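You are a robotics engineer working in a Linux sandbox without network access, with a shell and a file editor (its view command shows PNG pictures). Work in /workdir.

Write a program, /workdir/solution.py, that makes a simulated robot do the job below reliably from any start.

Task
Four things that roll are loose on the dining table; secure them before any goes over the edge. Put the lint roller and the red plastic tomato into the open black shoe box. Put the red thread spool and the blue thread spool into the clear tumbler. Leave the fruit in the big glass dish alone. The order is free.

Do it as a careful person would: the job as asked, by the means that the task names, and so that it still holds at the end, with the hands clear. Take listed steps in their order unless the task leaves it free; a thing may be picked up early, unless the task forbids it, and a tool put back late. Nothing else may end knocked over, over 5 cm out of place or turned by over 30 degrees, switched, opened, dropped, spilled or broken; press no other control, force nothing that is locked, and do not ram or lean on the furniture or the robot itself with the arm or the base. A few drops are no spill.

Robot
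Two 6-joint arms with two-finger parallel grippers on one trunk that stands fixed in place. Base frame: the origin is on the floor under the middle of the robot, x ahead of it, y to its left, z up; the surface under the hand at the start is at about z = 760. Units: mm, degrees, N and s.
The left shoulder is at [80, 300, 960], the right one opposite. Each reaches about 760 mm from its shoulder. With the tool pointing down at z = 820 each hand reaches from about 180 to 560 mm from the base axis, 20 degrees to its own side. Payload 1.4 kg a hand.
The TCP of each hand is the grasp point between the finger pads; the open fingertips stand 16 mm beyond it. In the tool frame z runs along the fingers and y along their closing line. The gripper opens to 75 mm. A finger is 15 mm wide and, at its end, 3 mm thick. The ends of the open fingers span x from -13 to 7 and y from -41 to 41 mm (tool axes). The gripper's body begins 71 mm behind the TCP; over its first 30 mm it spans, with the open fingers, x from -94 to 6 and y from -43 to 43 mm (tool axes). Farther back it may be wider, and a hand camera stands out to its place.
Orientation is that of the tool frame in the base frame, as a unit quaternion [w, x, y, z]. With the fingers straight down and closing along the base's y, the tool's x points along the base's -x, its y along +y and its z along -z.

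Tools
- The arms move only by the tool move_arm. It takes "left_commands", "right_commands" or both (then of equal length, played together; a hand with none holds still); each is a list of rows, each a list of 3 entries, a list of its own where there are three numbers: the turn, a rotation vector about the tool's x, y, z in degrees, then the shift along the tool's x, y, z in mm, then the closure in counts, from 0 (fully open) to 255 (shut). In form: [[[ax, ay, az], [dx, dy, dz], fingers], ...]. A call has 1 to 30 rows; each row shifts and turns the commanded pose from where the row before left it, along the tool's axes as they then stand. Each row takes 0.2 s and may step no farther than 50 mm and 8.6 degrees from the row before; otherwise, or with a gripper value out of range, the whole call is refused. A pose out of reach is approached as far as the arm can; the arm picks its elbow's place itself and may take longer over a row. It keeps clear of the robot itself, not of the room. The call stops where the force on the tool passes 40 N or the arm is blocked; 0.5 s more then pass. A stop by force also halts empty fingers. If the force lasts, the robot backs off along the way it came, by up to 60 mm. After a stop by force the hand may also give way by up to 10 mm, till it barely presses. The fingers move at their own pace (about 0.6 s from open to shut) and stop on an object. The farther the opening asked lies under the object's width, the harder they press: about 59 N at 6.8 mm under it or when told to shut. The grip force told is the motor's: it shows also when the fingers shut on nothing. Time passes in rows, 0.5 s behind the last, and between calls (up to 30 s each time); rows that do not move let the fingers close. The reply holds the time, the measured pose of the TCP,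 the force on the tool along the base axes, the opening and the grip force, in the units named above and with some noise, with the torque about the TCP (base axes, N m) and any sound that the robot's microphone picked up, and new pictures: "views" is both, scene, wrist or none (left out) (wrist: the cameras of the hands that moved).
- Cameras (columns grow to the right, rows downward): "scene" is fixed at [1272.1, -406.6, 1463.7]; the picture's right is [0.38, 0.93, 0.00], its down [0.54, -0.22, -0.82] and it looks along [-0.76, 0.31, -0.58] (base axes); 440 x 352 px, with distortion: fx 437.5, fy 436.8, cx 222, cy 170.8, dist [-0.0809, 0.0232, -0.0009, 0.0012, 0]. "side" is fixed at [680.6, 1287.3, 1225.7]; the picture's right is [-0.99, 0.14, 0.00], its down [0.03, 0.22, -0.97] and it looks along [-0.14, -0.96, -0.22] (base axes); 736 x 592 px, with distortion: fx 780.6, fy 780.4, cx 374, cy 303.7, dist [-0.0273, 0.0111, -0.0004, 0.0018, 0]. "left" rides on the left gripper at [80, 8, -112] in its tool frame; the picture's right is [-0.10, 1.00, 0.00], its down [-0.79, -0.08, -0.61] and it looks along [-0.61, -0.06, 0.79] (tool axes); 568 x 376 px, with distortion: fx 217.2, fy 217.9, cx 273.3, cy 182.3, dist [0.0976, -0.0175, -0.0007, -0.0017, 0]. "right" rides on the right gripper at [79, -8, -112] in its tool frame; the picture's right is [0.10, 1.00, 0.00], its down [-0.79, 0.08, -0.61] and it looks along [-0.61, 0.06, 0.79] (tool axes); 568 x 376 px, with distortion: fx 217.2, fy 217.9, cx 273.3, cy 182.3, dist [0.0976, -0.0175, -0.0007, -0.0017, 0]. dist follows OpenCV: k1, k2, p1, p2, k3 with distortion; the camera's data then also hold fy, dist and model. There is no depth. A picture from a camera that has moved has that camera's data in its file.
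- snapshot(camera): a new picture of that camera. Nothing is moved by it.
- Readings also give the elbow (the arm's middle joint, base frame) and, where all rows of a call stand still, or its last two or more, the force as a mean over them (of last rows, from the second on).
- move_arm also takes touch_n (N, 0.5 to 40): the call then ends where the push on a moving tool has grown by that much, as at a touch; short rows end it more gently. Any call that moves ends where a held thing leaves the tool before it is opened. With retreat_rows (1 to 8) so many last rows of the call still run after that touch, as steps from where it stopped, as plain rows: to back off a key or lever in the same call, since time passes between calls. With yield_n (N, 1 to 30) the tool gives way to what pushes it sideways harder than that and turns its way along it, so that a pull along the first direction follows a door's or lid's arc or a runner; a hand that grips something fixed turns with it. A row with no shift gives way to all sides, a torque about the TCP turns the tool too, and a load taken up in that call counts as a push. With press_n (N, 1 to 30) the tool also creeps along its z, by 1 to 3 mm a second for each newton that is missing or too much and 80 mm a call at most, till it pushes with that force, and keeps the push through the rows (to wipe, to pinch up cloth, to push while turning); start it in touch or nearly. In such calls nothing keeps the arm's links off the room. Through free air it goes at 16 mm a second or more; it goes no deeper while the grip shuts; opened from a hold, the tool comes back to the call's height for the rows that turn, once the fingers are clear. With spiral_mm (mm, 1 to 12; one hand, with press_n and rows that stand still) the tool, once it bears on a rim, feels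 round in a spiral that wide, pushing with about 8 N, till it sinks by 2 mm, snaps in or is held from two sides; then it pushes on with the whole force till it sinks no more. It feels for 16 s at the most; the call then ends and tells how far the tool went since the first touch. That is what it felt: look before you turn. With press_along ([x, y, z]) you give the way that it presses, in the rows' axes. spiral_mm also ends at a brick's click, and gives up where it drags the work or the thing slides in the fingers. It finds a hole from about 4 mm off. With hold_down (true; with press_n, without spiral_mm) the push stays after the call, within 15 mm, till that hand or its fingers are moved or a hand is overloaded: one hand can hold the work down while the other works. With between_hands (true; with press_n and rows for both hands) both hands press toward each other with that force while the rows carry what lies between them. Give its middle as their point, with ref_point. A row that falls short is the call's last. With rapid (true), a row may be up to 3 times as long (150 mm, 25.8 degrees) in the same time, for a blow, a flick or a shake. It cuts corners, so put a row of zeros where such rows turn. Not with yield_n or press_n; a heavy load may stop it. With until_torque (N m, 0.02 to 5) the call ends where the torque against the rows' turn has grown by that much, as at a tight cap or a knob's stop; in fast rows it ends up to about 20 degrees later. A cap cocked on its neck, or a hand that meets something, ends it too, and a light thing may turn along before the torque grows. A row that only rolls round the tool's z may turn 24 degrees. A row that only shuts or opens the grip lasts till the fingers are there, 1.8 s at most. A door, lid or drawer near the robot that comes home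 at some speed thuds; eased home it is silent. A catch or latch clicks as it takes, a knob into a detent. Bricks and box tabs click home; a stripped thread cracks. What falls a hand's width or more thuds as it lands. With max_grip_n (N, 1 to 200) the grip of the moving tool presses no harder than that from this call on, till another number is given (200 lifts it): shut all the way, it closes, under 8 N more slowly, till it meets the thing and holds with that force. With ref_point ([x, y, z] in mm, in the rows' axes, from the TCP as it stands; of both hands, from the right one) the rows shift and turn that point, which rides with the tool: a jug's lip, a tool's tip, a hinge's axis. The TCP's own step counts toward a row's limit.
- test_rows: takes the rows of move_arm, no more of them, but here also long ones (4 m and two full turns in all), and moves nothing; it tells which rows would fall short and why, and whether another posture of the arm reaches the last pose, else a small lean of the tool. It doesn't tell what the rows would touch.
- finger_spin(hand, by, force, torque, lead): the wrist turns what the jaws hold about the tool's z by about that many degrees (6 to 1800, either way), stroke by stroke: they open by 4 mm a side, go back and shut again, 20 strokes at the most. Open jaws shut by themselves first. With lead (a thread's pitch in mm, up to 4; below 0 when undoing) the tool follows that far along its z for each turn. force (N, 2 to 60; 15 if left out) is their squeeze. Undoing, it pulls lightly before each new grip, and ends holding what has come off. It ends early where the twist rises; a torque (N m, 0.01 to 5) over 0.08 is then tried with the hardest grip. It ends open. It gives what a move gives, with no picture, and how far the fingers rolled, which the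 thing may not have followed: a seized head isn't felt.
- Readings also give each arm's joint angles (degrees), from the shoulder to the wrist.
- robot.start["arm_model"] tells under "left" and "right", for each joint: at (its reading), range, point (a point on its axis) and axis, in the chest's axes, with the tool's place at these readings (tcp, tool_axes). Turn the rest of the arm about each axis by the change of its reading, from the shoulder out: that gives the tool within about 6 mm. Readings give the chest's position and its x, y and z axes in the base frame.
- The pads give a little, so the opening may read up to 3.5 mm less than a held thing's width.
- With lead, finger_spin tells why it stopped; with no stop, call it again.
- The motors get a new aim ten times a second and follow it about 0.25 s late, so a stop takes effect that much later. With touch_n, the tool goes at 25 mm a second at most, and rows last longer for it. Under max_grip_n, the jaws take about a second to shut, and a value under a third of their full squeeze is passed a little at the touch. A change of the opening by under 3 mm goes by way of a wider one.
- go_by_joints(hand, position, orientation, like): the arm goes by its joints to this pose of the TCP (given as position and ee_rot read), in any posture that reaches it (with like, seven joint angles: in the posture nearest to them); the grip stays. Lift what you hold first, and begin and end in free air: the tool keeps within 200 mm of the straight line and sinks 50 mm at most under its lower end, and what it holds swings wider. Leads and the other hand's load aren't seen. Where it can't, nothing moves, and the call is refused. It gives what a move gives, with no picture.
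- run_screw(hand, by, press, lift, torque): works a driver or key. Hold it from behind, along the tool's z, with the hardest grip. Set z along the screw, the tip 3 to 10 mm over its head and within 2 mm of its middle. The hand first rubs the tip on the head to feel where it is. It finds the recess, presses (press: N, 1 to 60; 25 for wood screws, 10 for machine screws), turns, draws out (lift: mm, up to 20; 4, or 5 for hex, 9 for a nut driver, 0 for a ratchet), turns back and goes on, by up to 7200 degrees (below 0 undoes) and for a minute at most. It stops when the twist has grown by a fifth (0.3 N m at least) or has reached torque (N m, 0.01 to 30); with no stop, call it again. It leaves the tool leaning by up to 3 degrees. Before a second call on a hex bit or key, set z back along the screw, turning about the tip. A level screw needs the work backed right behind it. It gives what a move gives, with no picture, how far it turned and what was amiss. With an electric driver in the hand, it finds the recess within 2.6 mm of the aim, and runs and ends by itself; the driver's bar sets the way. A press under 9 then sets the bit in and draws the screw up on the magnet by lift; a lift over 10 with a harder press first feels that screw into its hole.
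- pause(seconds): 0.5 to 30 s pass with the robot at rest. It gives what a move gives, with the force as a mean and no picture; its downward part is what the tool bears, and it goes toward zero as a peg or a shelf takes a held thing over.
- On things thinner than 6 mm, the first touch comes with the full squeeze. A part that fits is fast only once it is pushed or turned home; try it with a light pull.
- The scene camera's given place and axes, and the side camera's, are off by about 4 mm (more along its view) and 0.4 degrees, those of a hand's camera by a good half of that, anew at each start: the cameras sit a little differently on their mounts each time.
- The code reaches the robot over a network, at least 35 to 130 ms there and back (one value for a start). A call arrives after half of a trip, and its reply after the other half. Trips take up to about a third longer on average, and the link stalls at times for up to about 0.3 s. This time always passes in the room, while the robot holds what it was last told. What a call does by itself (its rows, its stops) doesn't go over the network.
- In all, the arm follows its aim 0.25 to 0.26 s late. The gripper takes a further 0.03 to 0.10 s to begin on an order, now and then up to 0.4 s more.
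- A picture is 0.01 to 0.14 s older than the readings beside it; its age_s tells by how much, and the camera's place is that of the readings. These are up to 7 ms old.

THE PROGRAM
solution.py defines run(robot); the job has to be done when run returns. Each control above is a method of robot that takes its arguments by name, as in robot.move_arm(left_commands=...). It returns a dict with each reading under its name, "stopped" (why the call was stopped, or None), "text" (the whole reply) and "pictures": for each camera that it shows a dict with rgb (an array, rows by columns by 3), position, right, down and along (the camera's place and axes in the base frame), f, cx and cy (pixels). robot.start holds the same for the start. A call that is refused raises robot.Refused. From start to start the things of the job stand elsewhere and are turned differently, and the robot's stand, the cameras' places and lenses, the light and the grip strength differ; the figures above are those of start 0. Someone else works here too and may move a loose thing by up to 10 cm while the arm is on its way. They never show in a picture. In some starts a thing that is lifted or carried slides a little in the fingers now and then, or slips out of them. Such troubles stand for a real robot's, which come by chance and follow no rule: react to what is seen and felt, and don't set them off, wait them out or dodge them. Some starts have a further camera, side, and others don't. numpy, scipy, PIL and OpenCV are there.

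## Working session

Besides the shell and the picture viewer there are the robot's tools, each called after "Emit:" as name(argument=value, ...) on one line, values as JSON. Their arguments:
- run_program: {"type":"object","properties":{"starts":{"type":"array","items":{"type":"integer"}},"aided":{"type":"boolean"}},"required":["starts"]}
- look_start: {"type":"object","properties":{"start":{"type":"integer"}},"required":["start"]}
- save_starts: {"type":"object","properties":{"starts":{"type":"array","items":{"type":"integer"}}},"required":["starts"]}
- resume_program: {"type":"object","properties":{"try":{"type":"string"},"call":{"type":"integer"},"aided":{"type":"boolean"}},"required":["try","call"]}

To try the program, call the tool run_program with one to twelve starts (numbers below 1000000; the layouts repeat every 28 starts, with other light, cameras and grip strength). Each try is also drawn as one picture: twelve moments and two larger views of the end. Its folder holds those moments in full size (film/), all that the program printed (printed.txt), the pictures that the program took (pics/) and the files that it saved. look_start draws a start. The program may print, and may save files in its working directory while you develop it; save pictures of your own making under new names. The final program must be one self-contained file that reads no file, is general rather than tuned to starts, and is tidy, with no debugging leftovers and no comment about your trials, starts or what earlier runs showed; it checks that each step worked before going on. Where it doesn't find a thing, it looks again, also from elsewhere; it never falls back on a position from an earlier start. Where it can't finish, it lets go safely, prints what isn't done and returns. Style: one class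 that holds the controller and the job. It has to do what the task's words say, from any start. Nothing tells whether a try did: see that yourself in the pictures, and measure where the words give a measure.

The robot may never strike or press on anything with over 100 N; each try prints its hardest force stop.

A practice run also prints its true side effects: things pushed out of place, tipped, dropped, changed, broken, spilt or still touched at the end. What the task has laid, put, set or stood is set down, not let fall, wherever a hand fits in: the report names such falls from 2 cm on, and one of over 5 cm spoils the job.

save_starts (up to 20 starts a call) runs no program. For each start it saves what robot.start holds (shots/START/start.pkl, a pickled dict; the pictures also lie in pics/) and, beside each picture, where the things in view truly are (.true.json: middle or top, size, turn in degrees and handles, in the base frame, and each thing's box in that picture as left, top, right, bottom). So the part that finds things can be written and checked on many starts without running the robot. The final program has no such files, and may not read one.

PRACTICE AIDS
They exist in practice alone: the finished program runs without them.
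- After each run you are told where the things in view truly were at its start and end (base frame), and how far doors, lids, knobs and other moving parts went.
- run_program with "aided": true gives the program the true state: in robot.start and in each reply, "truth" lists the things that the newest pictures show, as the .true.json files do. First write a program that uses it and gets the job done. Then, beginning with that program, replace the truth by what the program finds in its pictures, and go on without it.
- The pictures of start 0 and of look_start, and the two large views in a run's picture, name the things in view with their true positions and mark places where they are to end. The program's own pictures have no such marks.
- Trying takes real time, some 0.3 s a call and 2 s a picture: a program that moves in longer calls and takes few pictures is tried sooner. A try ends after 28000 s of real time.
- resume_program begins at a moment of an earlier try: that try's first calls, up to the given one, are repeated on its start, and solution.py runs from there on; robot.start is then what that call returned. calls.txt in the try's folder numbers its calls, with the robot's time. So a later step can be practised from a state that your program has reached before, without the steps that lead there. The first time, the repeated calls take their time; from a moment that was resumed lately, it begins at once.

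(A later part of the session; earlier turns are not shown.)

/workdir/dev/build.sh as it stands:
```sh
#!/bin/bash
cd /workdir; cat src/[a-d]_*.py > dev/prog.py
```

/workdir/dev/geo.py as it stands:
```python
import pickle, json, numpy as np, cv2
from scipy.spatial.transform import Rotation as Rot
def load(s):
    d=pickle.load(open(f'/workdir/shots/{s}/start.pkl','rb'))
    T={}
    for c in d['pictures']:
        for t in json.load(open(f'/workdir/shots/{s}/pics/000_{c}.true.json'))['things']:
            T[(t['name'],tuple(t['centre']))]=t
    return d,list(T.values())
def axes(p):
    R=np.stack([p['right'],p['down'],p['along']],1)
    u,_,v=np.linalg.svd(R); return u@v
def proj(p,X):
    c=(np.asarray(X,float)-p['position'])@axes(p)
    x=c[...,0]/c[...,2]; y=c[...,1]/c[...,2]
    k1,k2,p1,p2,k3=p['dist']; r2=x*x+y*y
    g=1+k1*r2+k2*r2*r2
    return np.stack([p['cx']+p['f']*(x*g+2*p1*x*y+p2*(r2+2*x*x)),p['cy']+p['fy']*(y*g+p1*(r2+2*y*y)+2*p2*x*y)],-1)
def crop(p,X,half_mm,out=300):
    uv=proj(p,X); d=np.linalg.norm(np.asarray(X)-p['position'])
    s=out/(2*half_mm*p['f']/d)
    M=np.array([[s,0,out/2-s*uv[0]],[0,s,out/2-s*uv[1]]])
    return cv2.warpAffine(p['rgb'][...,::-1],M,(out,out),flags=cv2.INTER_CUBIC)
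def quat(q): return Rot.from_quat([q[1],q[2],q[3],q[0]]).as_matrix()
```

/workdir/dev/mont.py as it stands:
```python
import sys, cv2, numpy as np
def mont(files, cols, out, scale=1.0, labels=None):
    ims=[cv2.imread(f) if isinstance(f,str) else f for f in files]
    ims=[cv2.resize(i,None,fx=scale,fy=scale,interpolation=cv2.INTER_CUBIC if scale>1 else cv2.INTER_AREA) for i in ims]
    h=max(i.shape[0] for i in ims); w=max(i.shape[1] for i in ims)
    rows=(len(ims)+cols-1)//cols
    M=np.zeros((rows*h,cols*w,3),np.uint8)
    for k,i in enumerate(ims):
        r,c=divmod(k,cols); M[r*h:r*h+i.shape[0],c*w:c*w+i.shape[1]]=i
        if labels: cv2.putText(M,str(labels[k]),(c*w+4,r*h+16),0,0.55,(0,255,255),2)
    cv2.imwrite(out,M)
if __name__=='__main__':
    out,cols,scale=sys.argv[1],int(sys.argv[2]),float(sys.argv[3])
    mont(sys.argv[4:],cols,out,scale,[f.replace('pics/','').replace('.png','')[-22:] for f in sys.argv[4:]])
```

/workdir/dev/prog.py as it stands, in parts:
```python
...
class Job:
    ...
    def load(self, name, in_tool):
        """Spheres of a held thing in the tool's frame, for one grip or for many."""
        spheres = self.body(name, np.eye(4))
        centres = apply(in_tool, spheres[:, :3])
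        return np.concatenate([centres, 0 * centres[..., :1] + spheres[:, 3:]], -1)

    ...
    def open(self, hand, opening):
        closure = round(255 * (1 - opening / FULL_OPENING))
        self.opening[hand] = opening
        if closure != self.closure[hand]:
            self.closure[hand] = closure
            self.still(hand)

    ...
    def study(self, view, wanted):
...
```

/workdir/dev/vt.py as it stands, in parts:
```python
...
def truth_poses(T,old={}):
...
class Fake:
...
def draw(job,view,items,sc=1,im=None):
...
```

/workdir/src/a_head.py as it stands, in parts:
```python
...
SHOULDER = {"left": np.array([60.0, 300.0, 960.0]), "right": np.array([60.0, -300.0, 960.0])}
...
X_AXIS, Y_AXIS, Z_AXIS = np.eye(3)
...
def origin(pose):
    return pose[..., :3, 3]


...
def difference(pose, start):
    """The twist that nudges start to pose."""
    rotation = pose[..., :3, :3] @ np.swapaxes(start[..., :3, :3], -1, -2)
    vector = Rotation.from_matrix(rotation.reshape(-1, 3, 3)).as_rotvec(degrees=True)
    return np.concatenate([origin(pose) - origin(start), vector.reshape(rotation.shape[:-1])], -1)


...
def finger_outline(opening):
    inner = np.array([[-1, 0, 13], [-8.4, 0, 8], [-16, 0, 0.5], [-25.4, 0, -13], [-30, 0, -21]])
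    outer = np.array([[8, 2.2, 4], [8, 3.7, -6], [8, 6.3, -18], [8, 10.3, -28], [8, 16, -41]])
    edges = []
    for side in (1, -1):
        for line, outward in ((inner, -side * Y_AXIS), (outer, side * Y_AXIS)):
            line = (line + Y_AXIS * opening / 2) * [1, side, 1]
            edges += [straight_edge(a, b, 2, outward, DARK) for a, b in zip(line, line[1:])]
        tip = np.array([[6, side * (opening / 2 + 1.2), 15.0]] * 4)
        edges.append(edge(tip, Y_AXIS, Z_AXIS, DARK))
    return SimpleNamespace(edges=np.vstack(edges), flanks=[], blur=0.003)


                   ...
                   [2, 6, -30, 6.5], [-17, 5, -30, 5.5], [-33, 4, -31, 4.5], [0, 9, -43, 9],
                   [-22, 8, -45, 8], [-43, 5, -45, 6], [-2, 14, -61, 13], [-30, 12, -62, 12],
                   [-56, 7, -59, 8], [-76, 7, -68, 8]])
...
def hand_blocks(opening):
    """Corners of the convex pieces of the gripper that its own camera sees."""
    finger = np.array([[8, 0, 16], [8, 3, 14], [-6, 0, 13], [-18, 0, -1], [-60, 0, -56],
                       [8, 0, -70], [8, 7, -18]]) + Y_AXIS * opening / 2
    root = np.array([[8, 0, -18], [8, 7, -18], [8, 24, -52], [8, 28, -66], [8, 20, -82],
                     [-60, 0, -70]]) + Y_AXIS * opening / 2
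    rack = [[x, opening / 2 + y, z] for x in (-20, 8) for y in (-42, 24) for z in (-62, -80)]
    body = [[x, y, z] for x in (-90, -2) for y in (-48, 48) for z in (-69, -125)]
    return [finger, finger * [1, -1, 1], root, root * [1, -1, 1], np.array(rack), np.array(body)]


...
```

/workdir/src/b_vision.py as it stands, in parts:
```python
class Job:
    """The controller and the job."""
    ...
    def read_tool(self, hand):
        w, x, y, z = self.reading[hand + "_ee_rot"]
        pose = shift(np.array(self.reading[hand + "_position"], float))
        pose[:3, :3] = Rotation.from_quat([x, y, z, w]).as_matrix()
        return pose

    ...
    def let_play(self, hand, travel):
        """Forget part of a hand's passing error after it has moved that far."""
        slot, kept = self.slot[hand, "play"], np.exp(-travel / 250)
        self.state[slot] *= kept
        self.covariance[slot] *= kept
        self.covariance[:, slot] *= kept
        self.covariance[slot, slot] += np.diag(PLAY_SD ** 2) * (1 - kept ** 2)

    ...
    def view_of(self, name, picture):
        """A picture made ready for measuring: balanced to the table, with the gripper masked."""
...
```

View /workdir/dev/m1.png

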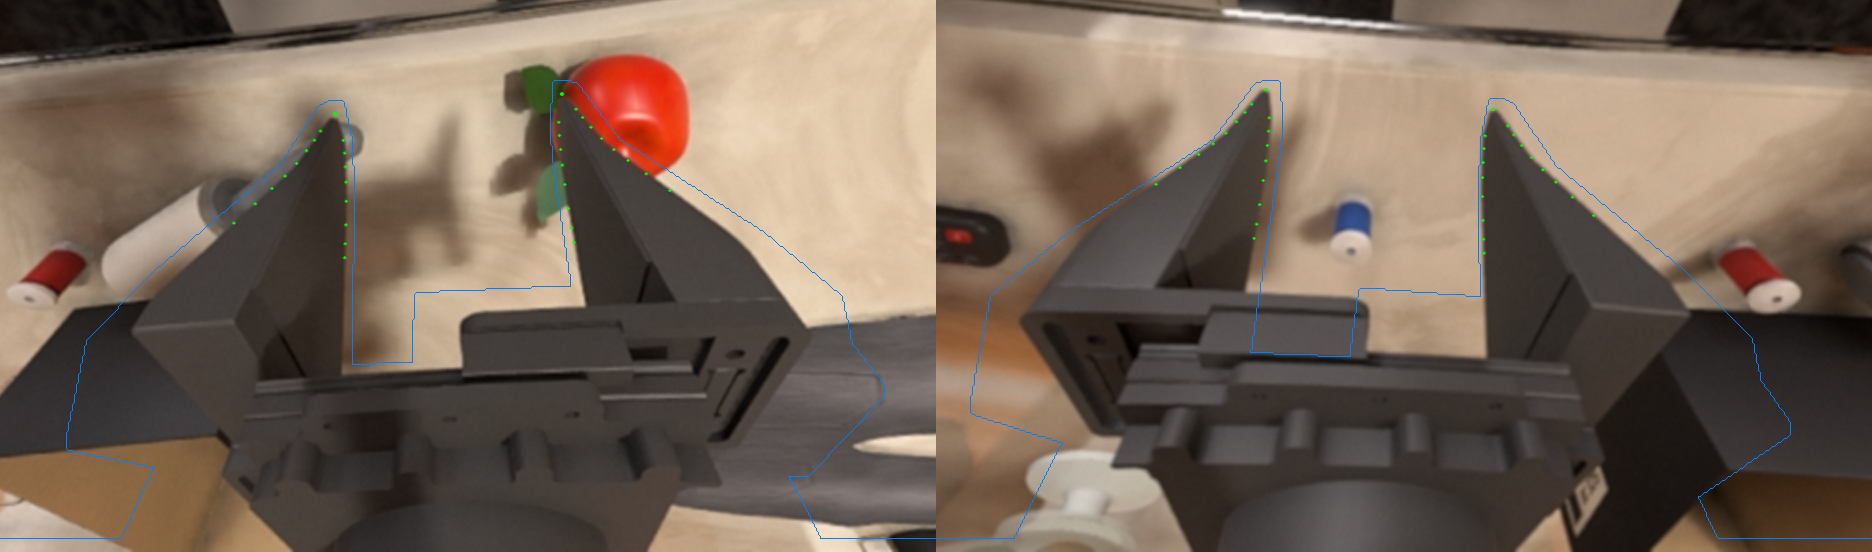

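```bash
cd /workdir; python3 - <<'E'
p='src/a_head.py'; s=open(p).read()
s=s.replace('''    inner = np.array([[-1, 0, 13], [-8.4, 0, 8], [-16, 0, 0.5], [-25.4, 0, -13], [-30, 0, -21]])
    outer = np.array([[8, 2.2, 4], [8, 3.7, -6], [8, 6.3, -18], [8, 10.3, -28], [8, 16, -41]])''','''    inner = np.array([[-1, -0.4, 13], [-8.4, -0.2, 8], [-16, 0, 0.5], [-25.4, 0, -13], [-30, 0, -21]])
    outer = np.array([[8, 2.4, 4], [8, 3.9, -6], [8, 6.5, -18], [8, 10.6, -28], [8, 16.2, -41]])''')
s=s.replace('1.2), 15.0]]','1.2), 13.6]]')
s=s.replace('''    root = np.array([[8, 0, -18], [8, 7, -18], [8, 24, -52], [8, 28, -66], [8, 20, -82],
                     [-60, 0, -70]]) + Y_AXIS * opening / 2
    rack = [[x, opening / 2 + y, z] for x in (-20, 8) for y in (-42, 24) for z in (-62, -80)]
    body = [[x, y, z] for x in (-90, -2) for y in (-48, 48) for z in (-69, -125)]
    return [finger, finger * [1, -1, 1], root, root * [1, -1, 1], np.array(rack), np.array(body)]''','''    root = np.array([[8, 0, -18], [8, 7, -18], [8, 21, -48], [8, 24, -62], [8, 6, -76],
                     [-60, 0, -70]]) + Y_AXIS * opening / 2
    body = np.array([[x, y, z] for x in (-90, 0) for y in (-42, 42) for z in (-61, -125)])
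    return [finger, finger * [1, -1, 1], root, root * [1, -1, 1], body]''')
s=s.replace('''[-2, 14, -61, 13], [-30, 12, -62, 12],''','''[-2, 12, -57, 12], [-30, 11, -58, 11],''')
open(p,'w').write(s)
E
dev/build.sh; cd dev; cat > v3.py <<'E'
from vt import *
log=pickle.load(open(f'/workdir/runs/{sys.argv[1]}/log.pkl','rb')); d=log[0][1]; tp=truth_poses(d['truth']); job=Job(Fake(d)); ims=[]
ob=job.observe; items=[]
def observe(v,n,db):
    f=ob(v,n,db)
    if f: items.append((n,f.pose,(0,255,0),f'{f.quality:.2f}')); out.append(f'{n[:4]} {f.quality:.2f}/{f.share:.1f}/{f.surprise:.0f} e{np.linalg.norm(origin(job.place[n]-tp[n])):.0f}')
    return f
job.observe=observe; prev={h:job.read_tool(h) for h in SHOULDER}
for i,(tag,o,_) in enumerate(log[:16]):
    for c in ('scene','left','right'):
        if c in o.get('pictures',{}) and 'left_position' in o:
            job.reading=o; items.clear(); out=[]
            if c in prev: job.let_play(c,np.linalg.norm(difference(job.read_tool(c),prev[c])*[1,1,1,2,2,2])); prev[c]=job.read_tool(c)
            t=time.time(); v=job.view_of(c,o['pictures'][c]); job.study(v,()); print(i,c[0],' | '.join(out),f'{time.time()-t:.1f}s'); 
            if c!='scene': ims.append(draw(job,v,items))
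for h in SHOULDER: print(h,job.state[job.slot[h,'offset']],np.sqrt(np.diag(job.covariance))[job.slot[h,'offset']])
for n in job.place: print(n,origin(job.place[n]-tp[n]))
mont(ims[:9],3,'m1.png',1)
E
python3 v3.py 003_start0; python3 v3.py 003_start12
```

```text
0 s shoe 0.76/1.0/2 e8 | tumb 0.95/1.0/2 e5 | toma 0.79/0.8/0 e2 | red  0.83/1.0/1 e8 1.2s
0 l shoe 0.93/0.4/3 e4 | toma 0.85/0.8/6 e3 1.4s
0 r shoe 0.93/0.2/0 e4 | red  0.92/1.0/2 e12 | blue 0.86/1.0/2 e1 0.8s
3 l shoe 0.92/0.6/3 e5 | lint 0.73/0.9/0 e4 | toma 0.77/1.0/0 e4 0.7s
3 r shoe 0.78/0.4/18 e3 | lint 0.68/0.6/6 e5 | red  0.84/1.0/6 e4 | blue 0.87/1.0/1 e2 0.3s
4 l shoe 0.98/0.5/3 e2 | tumb 0.79/0.4/1 e1 | lint 0.79/1.0/2 e3 | toma 0.84/1.0/1 e3 | red  0.92/1.0/2 e3 0.4s
4 r shoe 0.92/0.6/1 e1 | tumb 0.76/0.7/0 e1 | lint 0.76/1.0/1 e3 | toma 0.92/0.8/3 e3 | red  0.71/1.0/3 e1 | blue 0.93/1.0/1 e4 0.2s
5 l shoe 0.94/0.8/0 e1 | tumb 0.54/1.0/0 e1 | lint 0.81/1.0/1 e1 | toma 0.85/0.6/2 e2 | red  0.94/1.0/1 e2 0.2s
5 r shoe 0.80/0.8/1 e0 | tumb 0.92/0.4/1 e2 | lint 0.76/1.0/1 e1 | toma 0.87/0.3/0 e3 | red  0.77/0.9/1 e2 0.2s
6 l shoe 0.88/0.8/2 e0 | tumb 0.75/1.0/2 e2 | lint 0.56/0.5/1 e1 | toma 0.96/0.3/1 e2 0.1s
6 r shoe 0.86/0.8/2 e0 | tumb 0.93/0.5/1 e2 | lint 0.76/0.4/1 e1 0.1s
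7 l shoe 0.83/0.6/1 e0 | lint 0.55/1.0/1 e1 | red  0.91/1.0/1 e2 | blue 0.81/1.0/1 e4 0.1s
7 r shoe 0.93/0.4/1 e0 | tumb 0.92/1.0/2 e2 | lint 0.80/1.0/2 e2 | toma 0.93/0.4/1 e3 | red  0.77/1.0/0 e2 0.2s
8 l shoe 0.93/0.8/1 e1 | toma 0.90/1.0/2 e3 0.1s
8 r shoe 0.85/0.6/0 e1 | tumb 0.79/1.0/1 e1 | blue 0.94/0.4/0 e4 0.1s
9 l shoe 0.90/0.6/1 e1 0.1s
9 r shoe 0.85/0.5/1 e1 | tumb 0.95/1.0/2 e1 0.1s
10 l shoe 0.90/0.3/2 e1 0.1s
10 r shoe 0.90/0.3/4 e1 | tumb 1.00/0.3/1 e1 0.1s
11 l shoe 0.91/0.6/1 e1 0.1s
11 r shoe 0.81/0.5/0 e1 | tumb 0.81/1.0/1 e1 0.1s
12 l shoe 0.88/0.3/0 e2 | toma 0.81/1.0/1 e3 0.1s
12 r shoe 0.61/0.4/0 e2 | tumb 0.89/0.2/0 e1 0.1s
13 l shoe 0.99/0.8/0 e2 | tumb 0.45/1.0/0 e1 | lint 0.58/1.0/1 e2 | toma 0.73/1.0/1 e3 | red  0.92/1.0/1 e2 0.2s
13 r shoe 0.87/0.7/1 e2 | tumb 0.69/1.0/1 e1 | lint 0.72/1.0/0 e2 | red  0.90/1.0/1 e2 | blue 0.84/0.5/1 e3 0.2s
14 l shoe 0.87/0.4/1 e2 | tumb 0.70/0.3/0 e1 | lint 0.73/0.8/0 e2 0.1s
14 r shoe 0.76/0.3/0 e2 | lint 0.74/0.8/1 e2 | red  0.74/1.0/1 e2 0.1s
15 l shoe 0.91/0.6/1 e2 | lint 0.69/0.9/1 e2 | toma 0.86/0.8/4 e4 0.1s
15 r shoe 0.80/0.4/1 e2 | lint 0.70/0.6/1 e2 | red  0.85/1.0/1 e2 | blue 0.90/1.0/2 e3 0.1s
left [ 0.6  0.   0.2  1.1 -0.4 -3.6] [0.2 0.4 0.5 0.5 0.3 0.4]
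right [ 0.1  0.2 -0.3  0.4 -1.   1.8] [0.2 0.4 0.6 0.5 0.3 0.4]
shoe box [-1.5  1.2 -0.6]
tumbler [ 0.3 -0.3 -0.8]
tomato [-3.6  0.8 -0.4]
red spool [-1.3 -0.4  1.1]
blue spool [ 0.3 -2.6  0.2]
lint roller [-2.2  0.9  0.3]
0 s shoe 0.65/1.0/1 e6 | tumb 0.96/1.0/1 e4 | toma 0.95/1.0/1 e7 1.1s
0 l shoe 0.83/0.3/3 e4 | toma 0.88/0.4/1 e5 1.2s
0 r shoe 0.86/0.4/6 e3 | tumb 0.93/0.8/3 e8 | red  0.90/0.6/0 e7 | blue 0.81/1.0/1 e8 0.7s
3 l shoe 0.93/0.5/0 e6 | toma 0.90/0.7/1 e3 0.5s
3 r shoe 0.73/0.7/2 e6 | tumb 0.94/1.0/1 e9 | lint 0.70/1.0/1 e6 | red  0.76/1.0/1 e7 | blue 0.76/1.0/1 e7 0.6s
4 l shoe 0.93/0.8/8 e4 | tumb 0.72/1.0/1 e7 | lint 0.58/1.0/1 e3 | toma 0.83/1.0/1 e3 | red  0.93/1.0/2 e6 | blue 0.89/1.0/1 e6 0.2s
4 r shoe 0.85/0.6/2 e4 | tumb 0.95/0.9/1 e7 | lint 0.81/1.0/1 e4 | toma 0.83/1.0/1 e3 | red  0.66/1.0/1 e6 | blue 0.84/1.0/1 e6 0.2s
5 l shoe 0.92/0.9/3 e4 | tumb 0.63/0.6/0 e7 | lint 0.61/0.8/16 e2 | red  0.90/0.9/3 e6 0.2s
5 r shoe 0.77/0.9/4 e5 | tumb 0.96/1.0/1 e7 | lint 0.82/0.7/1 e3 | toma 0.79/0.6/0 e3 | red  0.60/0.7/0 e6 0.2s
6 l shoe 0.82/0.9/4 e6 0.1s
6 r shoe 0.73/0.8/2 e6 | tumb 0.98/0.5/0 e7 | lint 0.72/0.4/1 e3 0.1s
7 l shoe 0.84/0.5/1 e6 | lint 0.69/1.0/1 e3 | red  0.94/1.0/1 e6 | blue 0.78/0.9/0 e6 0.2s
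7 r shoe 0.85/0.5/1 e6 | tumb 1.00/0.4/1 e7 | lint 0.83/1.0/1 e3 | toma 0.96/0.5/1 e4 | red  0.65/1.0/0 e6 | blue 0.45/1.0/0 e6 0.2s
8 l shoe 0.86/0.5/2 e6 | toma 0.76/1.0/1 e5 0.1s
8 r shoe 0.71/0.4/0 e6 | tumb 0.96/1.0/1 e8 0.1s
9 l shoe 0.81/0.4/2 e6 0.1s
9 r shoe 0.83/0.5/1 e6 0.1s
10 l shoe 0.92/0.2/1 e6 0.1s
10 r shoe 0.78/0.3/3 e6 0.1s
11 l shoe 0.87/0.5/1 e6 0.1s
11 r shoe 0.85/0.5/0 e6 | tumb 1.00/0.3/1 e7 0.1s
12 l shoe 0.90/0.3/1 e6 | toma 0.74/0.7/4 e5 0.1s
12 r shoe 0.70/0.3/1 e6 | tumb 0.93/0.9/0 e8 | red  0.90/1.0/2 e6 0.1s
13 l shoe 0.89/0.9/2 e6 | lint 0.60/0.6/5 e3 | toma 0.82/1.0/2 e5 | red  0.95/0.5/1 e7 0.2s
13 r shoe 0.74/0.8/1 e6 | tumb 0.74/1.0/2 e8 | lint 0.82/0.7/0 e4 | toma 0.87/0.7/1 e4 | red  0.88/1.0/1 e7 0.2s
14 l shoe 0.84/0.5/1 e7 | blue 0.64/0.5/4 e7 0.1s
14 r shoe 0.86/0.4/4 e7 | tumb 0.87/0.5/1 e9 | lint 0.81/1.0/1 e4 | red  0.60/1.0/1 e8 | blue 0.44/1.0/1 e7 0.2s
15 l shoe 0.95/0.5/2 e7 | lint 0.61/0.7/1 e4 | toma 0.89/0.7/2 e5 0.1s
15 r shoe 0.74/0.6/1 e7 | tumb 0.95/1.0/1 e9 | lint 0.71/1.0/1 e4 | red  0.78/1.0/0 e8 | blue 0.79/1.0/0 e7 0.2s
left [-0.9 -0.7  1.  -1.4 -0.   3.1] [0.2 0.4 0.6 0.5 0.3 0.4]
right [-1.2  0.5 -0.1  1.9  1.6 -2.5] [0.2 0.3 0.5 0.4 0.3 0.4]
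shoe box [-2.5 -6.8 -1.2]
tumbler [-7.6 -5.4 -0.8]
tomato [ 3.5 -3.6  0. ]
red spool [-6.7 -4.1  0.7]
blue spool [-6.8 -2.8  0.9]
lint roller [-2.9 -2.3  0.6]
```

View /workdir/dev/m1.png

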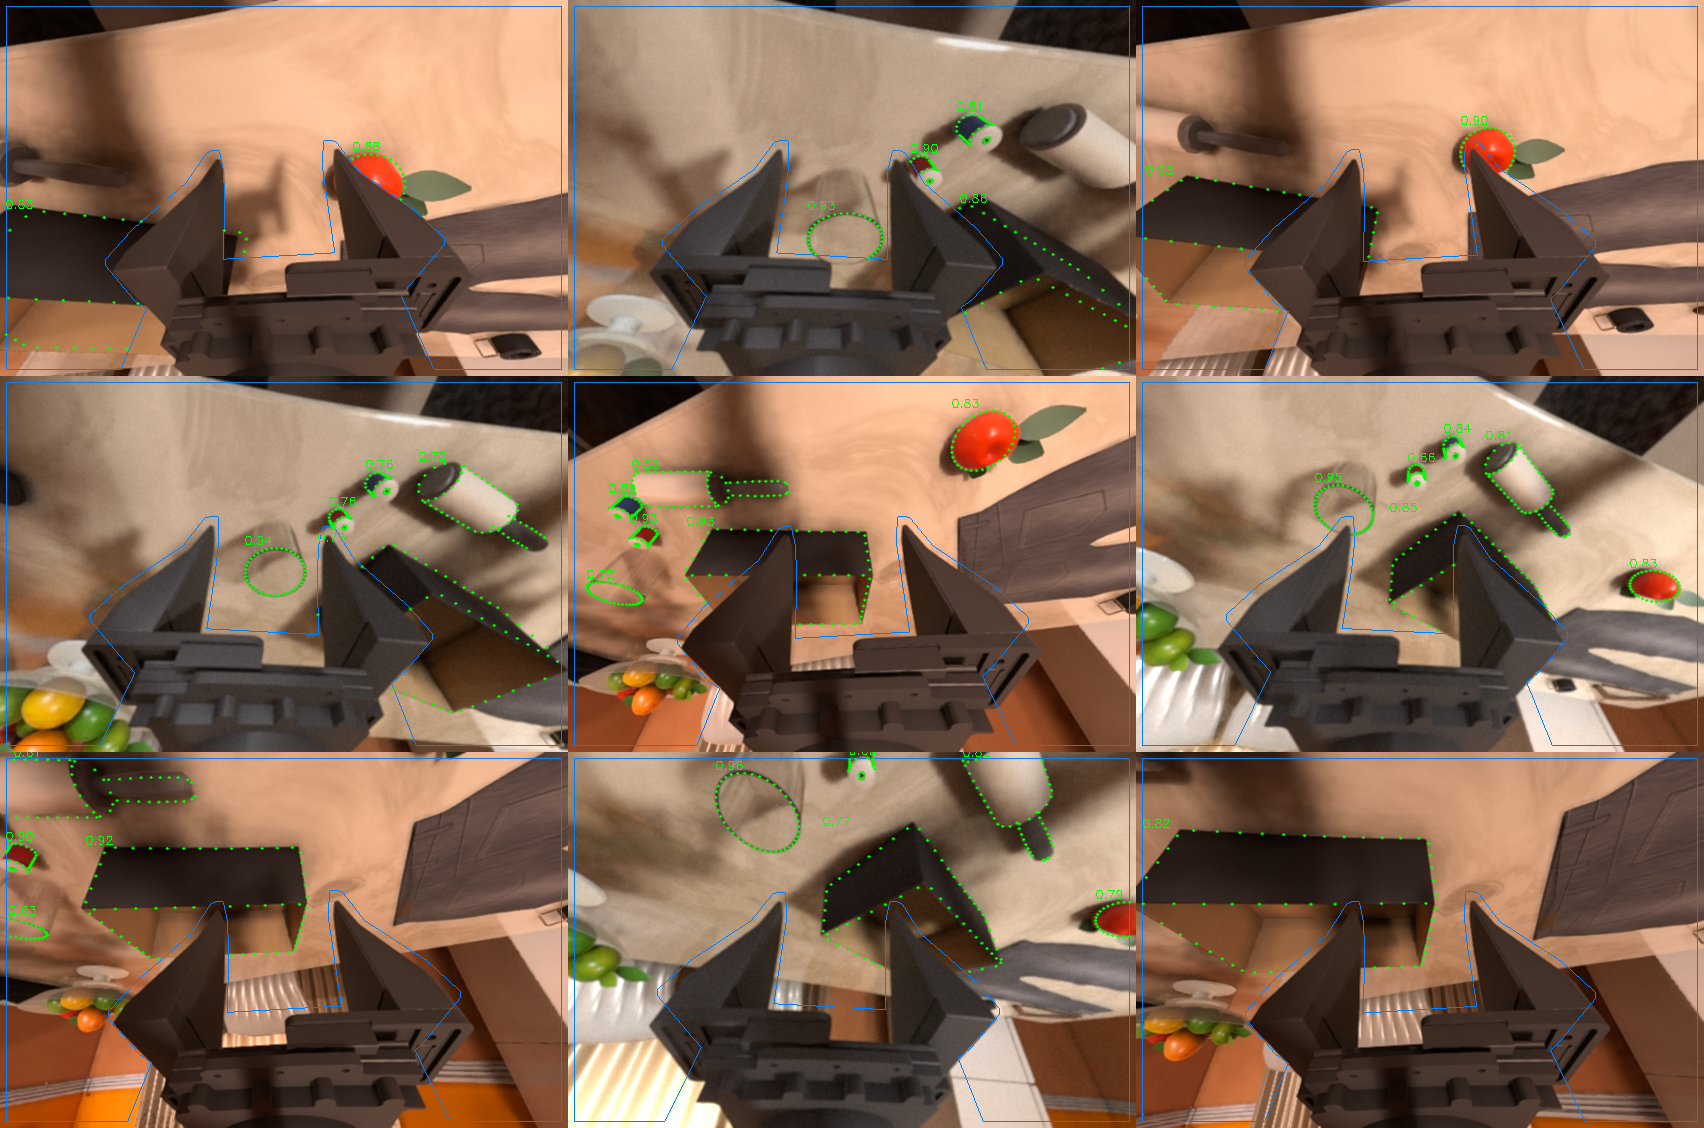

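```bash
cd /workdir; ls; ls dev src runs; wc -l src/*; cat dev/mkdbg.sh dev/build.sh; cat dev/dbg.py
```

```text
dev
pics
runs
shots
solution.py
src
start0
dev:
base.py
base2.py
build.sh
dbg.py
e2.py
e3.py
events.txt
fit0.py
fixedfits.pkl
geo.py
kin0.py
ksim.py
log.pkl
m1.png
m2.png
m_left.png
m_right.png
mk.sh
mkdbg.sh
mont.py
o1.txt
o2.txt
p1.py
plot.py
prog.py
summ.py
t1.py
t2.py
t3.py
t4.py
t5.py
t6.py
tomato.npz
v1.py
v2.py
v3.py
vt.py

runs:
003_start0
003_start12
004_start13
005_start0
005_start13
005_start5

src:
a_head.py
b_vision.py
c_plan.py
d_job.py
  336 src/a_head.py
  419 src/b_vision.py
  360 src/c_plan.py
  341 src/d_job.py
 1456 total
#!/bin/bash
cd /workdir; dev/build.sh; cat dev/prog.py dev/dbg.py > solution.py; python3 -c "import ast;ast.parse(open('solution.py').read())"
#!/bin/bash
cd /workdir; cat src/[a-d]_*.py > dev/prog.py


# ---------------- practice wrapper ----------------
import pickle, time, traceback, functools
np.set_printoptions(suppress=True,linewidth=200,precision=1)
LOG=[]; EV=[]
def ev(*a): EV.append(f'[{len(LOG)-1}] '+' '.join(str(x) for x in a))
class Tap:
    def __init__(s,r): s.r=r; s.start=r.start; s.Refused=r.Refused; LOG.append(('start',{},r.start,None))
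    def __getattr__(s,n):
        def f(**k):
            o=getattr(s.r,n)(**k); j=s.job
            LOG.append((n,k,o,dict(place=dict(j.place),state=j.state.copy(),cov=j.covariance.astype(np.float32),held=None if not j.held else dict(vars(j.held)),leaves=j.leaves,command=dict(j.command),opening=dict(j.opening))))
            if o.get('stopped') or 'out of reach' in o['text']: ev('STOP',o.get('stopped'),'reach' if 'out of reach' in o['text'] else '')
            return o
        return f
def spy(name,show):
    g=getattr(Job,name)
    def f(s,*a,**k):
        t=time.process_time()
        try: r=g(s,*a,**k)
        except Hitch as e: ev(name,'HITCH',e); raise
        m=show(s,r,*a,**k)
        if m is not None: ev(name,m,f'{time.process_time()-t:.1f}s')
        return r
    setattr(Job,name,f)
spy('observe',lambda s,r,v,n,d: f'{v.name} {n} d{int(d)} '+(f'q{r.quality:.2f} sh{r.share:.2f} su{r.surprise:.0f} ch{r.change[:3]} at{origin(s.place[n])}' if r else 'none') if r or d else None)
spy('observe_held',lambda s,r,v: f'{origin(s.held.pose)} {s.held.pose[:3,2]*100}')
spy('observe_fingers',lambda s,r,v: f'{v.name} {s.state[s.slot[v.name]]}')
spy('plan',lambda s,r,h,n: f'{h} {n} {r.cost:.1f}'+(f' {r.grasp.round()} {r.release.round()}' if hasattr(r,'grasp') else ''))
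spy('revise_grasp',lambda s,r,p: f'{p.grasp.round()}')
spy('revise_release',lambda s,r,a: f'{a} {s.held.release.round()} gap {s.arm_gap(s.held.hand,between(r,[4,8]),hand_spheres(GRIPS[s.held.name].after),s.obstacles(s.held.hand),False).min():.0f}')
spy('settle',lambda s,r,h,g,t: f'{difference(s.tool(h),forward(h,g)[0])}')
spy('follow',lambda s,r,h,w,*a: f'{h} {origin(s.tool(h))} miss {difference(s.tool(h),forward(h,w[-1])[0])[:3]} F{s.reading[h+"_contact_force"]} w{s.reading[h+"_gripper_width"]}')
spy('route',lambda s,r,h,g: f'{h} {len(r)}')
spy('viewpoint',lambda s,r,h,t,*a: f'{h} {t} {r[0].round()} c{r[1]:.1f}')
spy('pick',lambda s,r,p: f'{p.name} err {s.joint_error(p.hand,s.state)}')
_lg=Job.let_go
def let_go(s):
    h=s.held; P=s.tool(h.hand)@h.pose
    m=f'release {h.name[:4]} {h.hand[0]} at {origin(P)} tilt {np.degrees(np.arcsin(P[2,2])):.0f}'; ev(m); print(m); _lg(s)
Job.let_go=let_go
spy('deliver',lambda s,r: 'ok')
def run(robot):
    t=Tap(robot); j=Job(t); t.job=j
    try: j.run()
    except Exception: print(traceback.format_exc()[-1500:])
    finally:
        print('calls',len(LOG),'pics',sum(len(l[2].get('pictures',{})) for l in LOG),'t',j.reading.get('time_s'))
        open('events.txt','w').write('\n'.join(EV)+'\n'); pickle.dump(LOG,open('log.pkl','wb'))
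```

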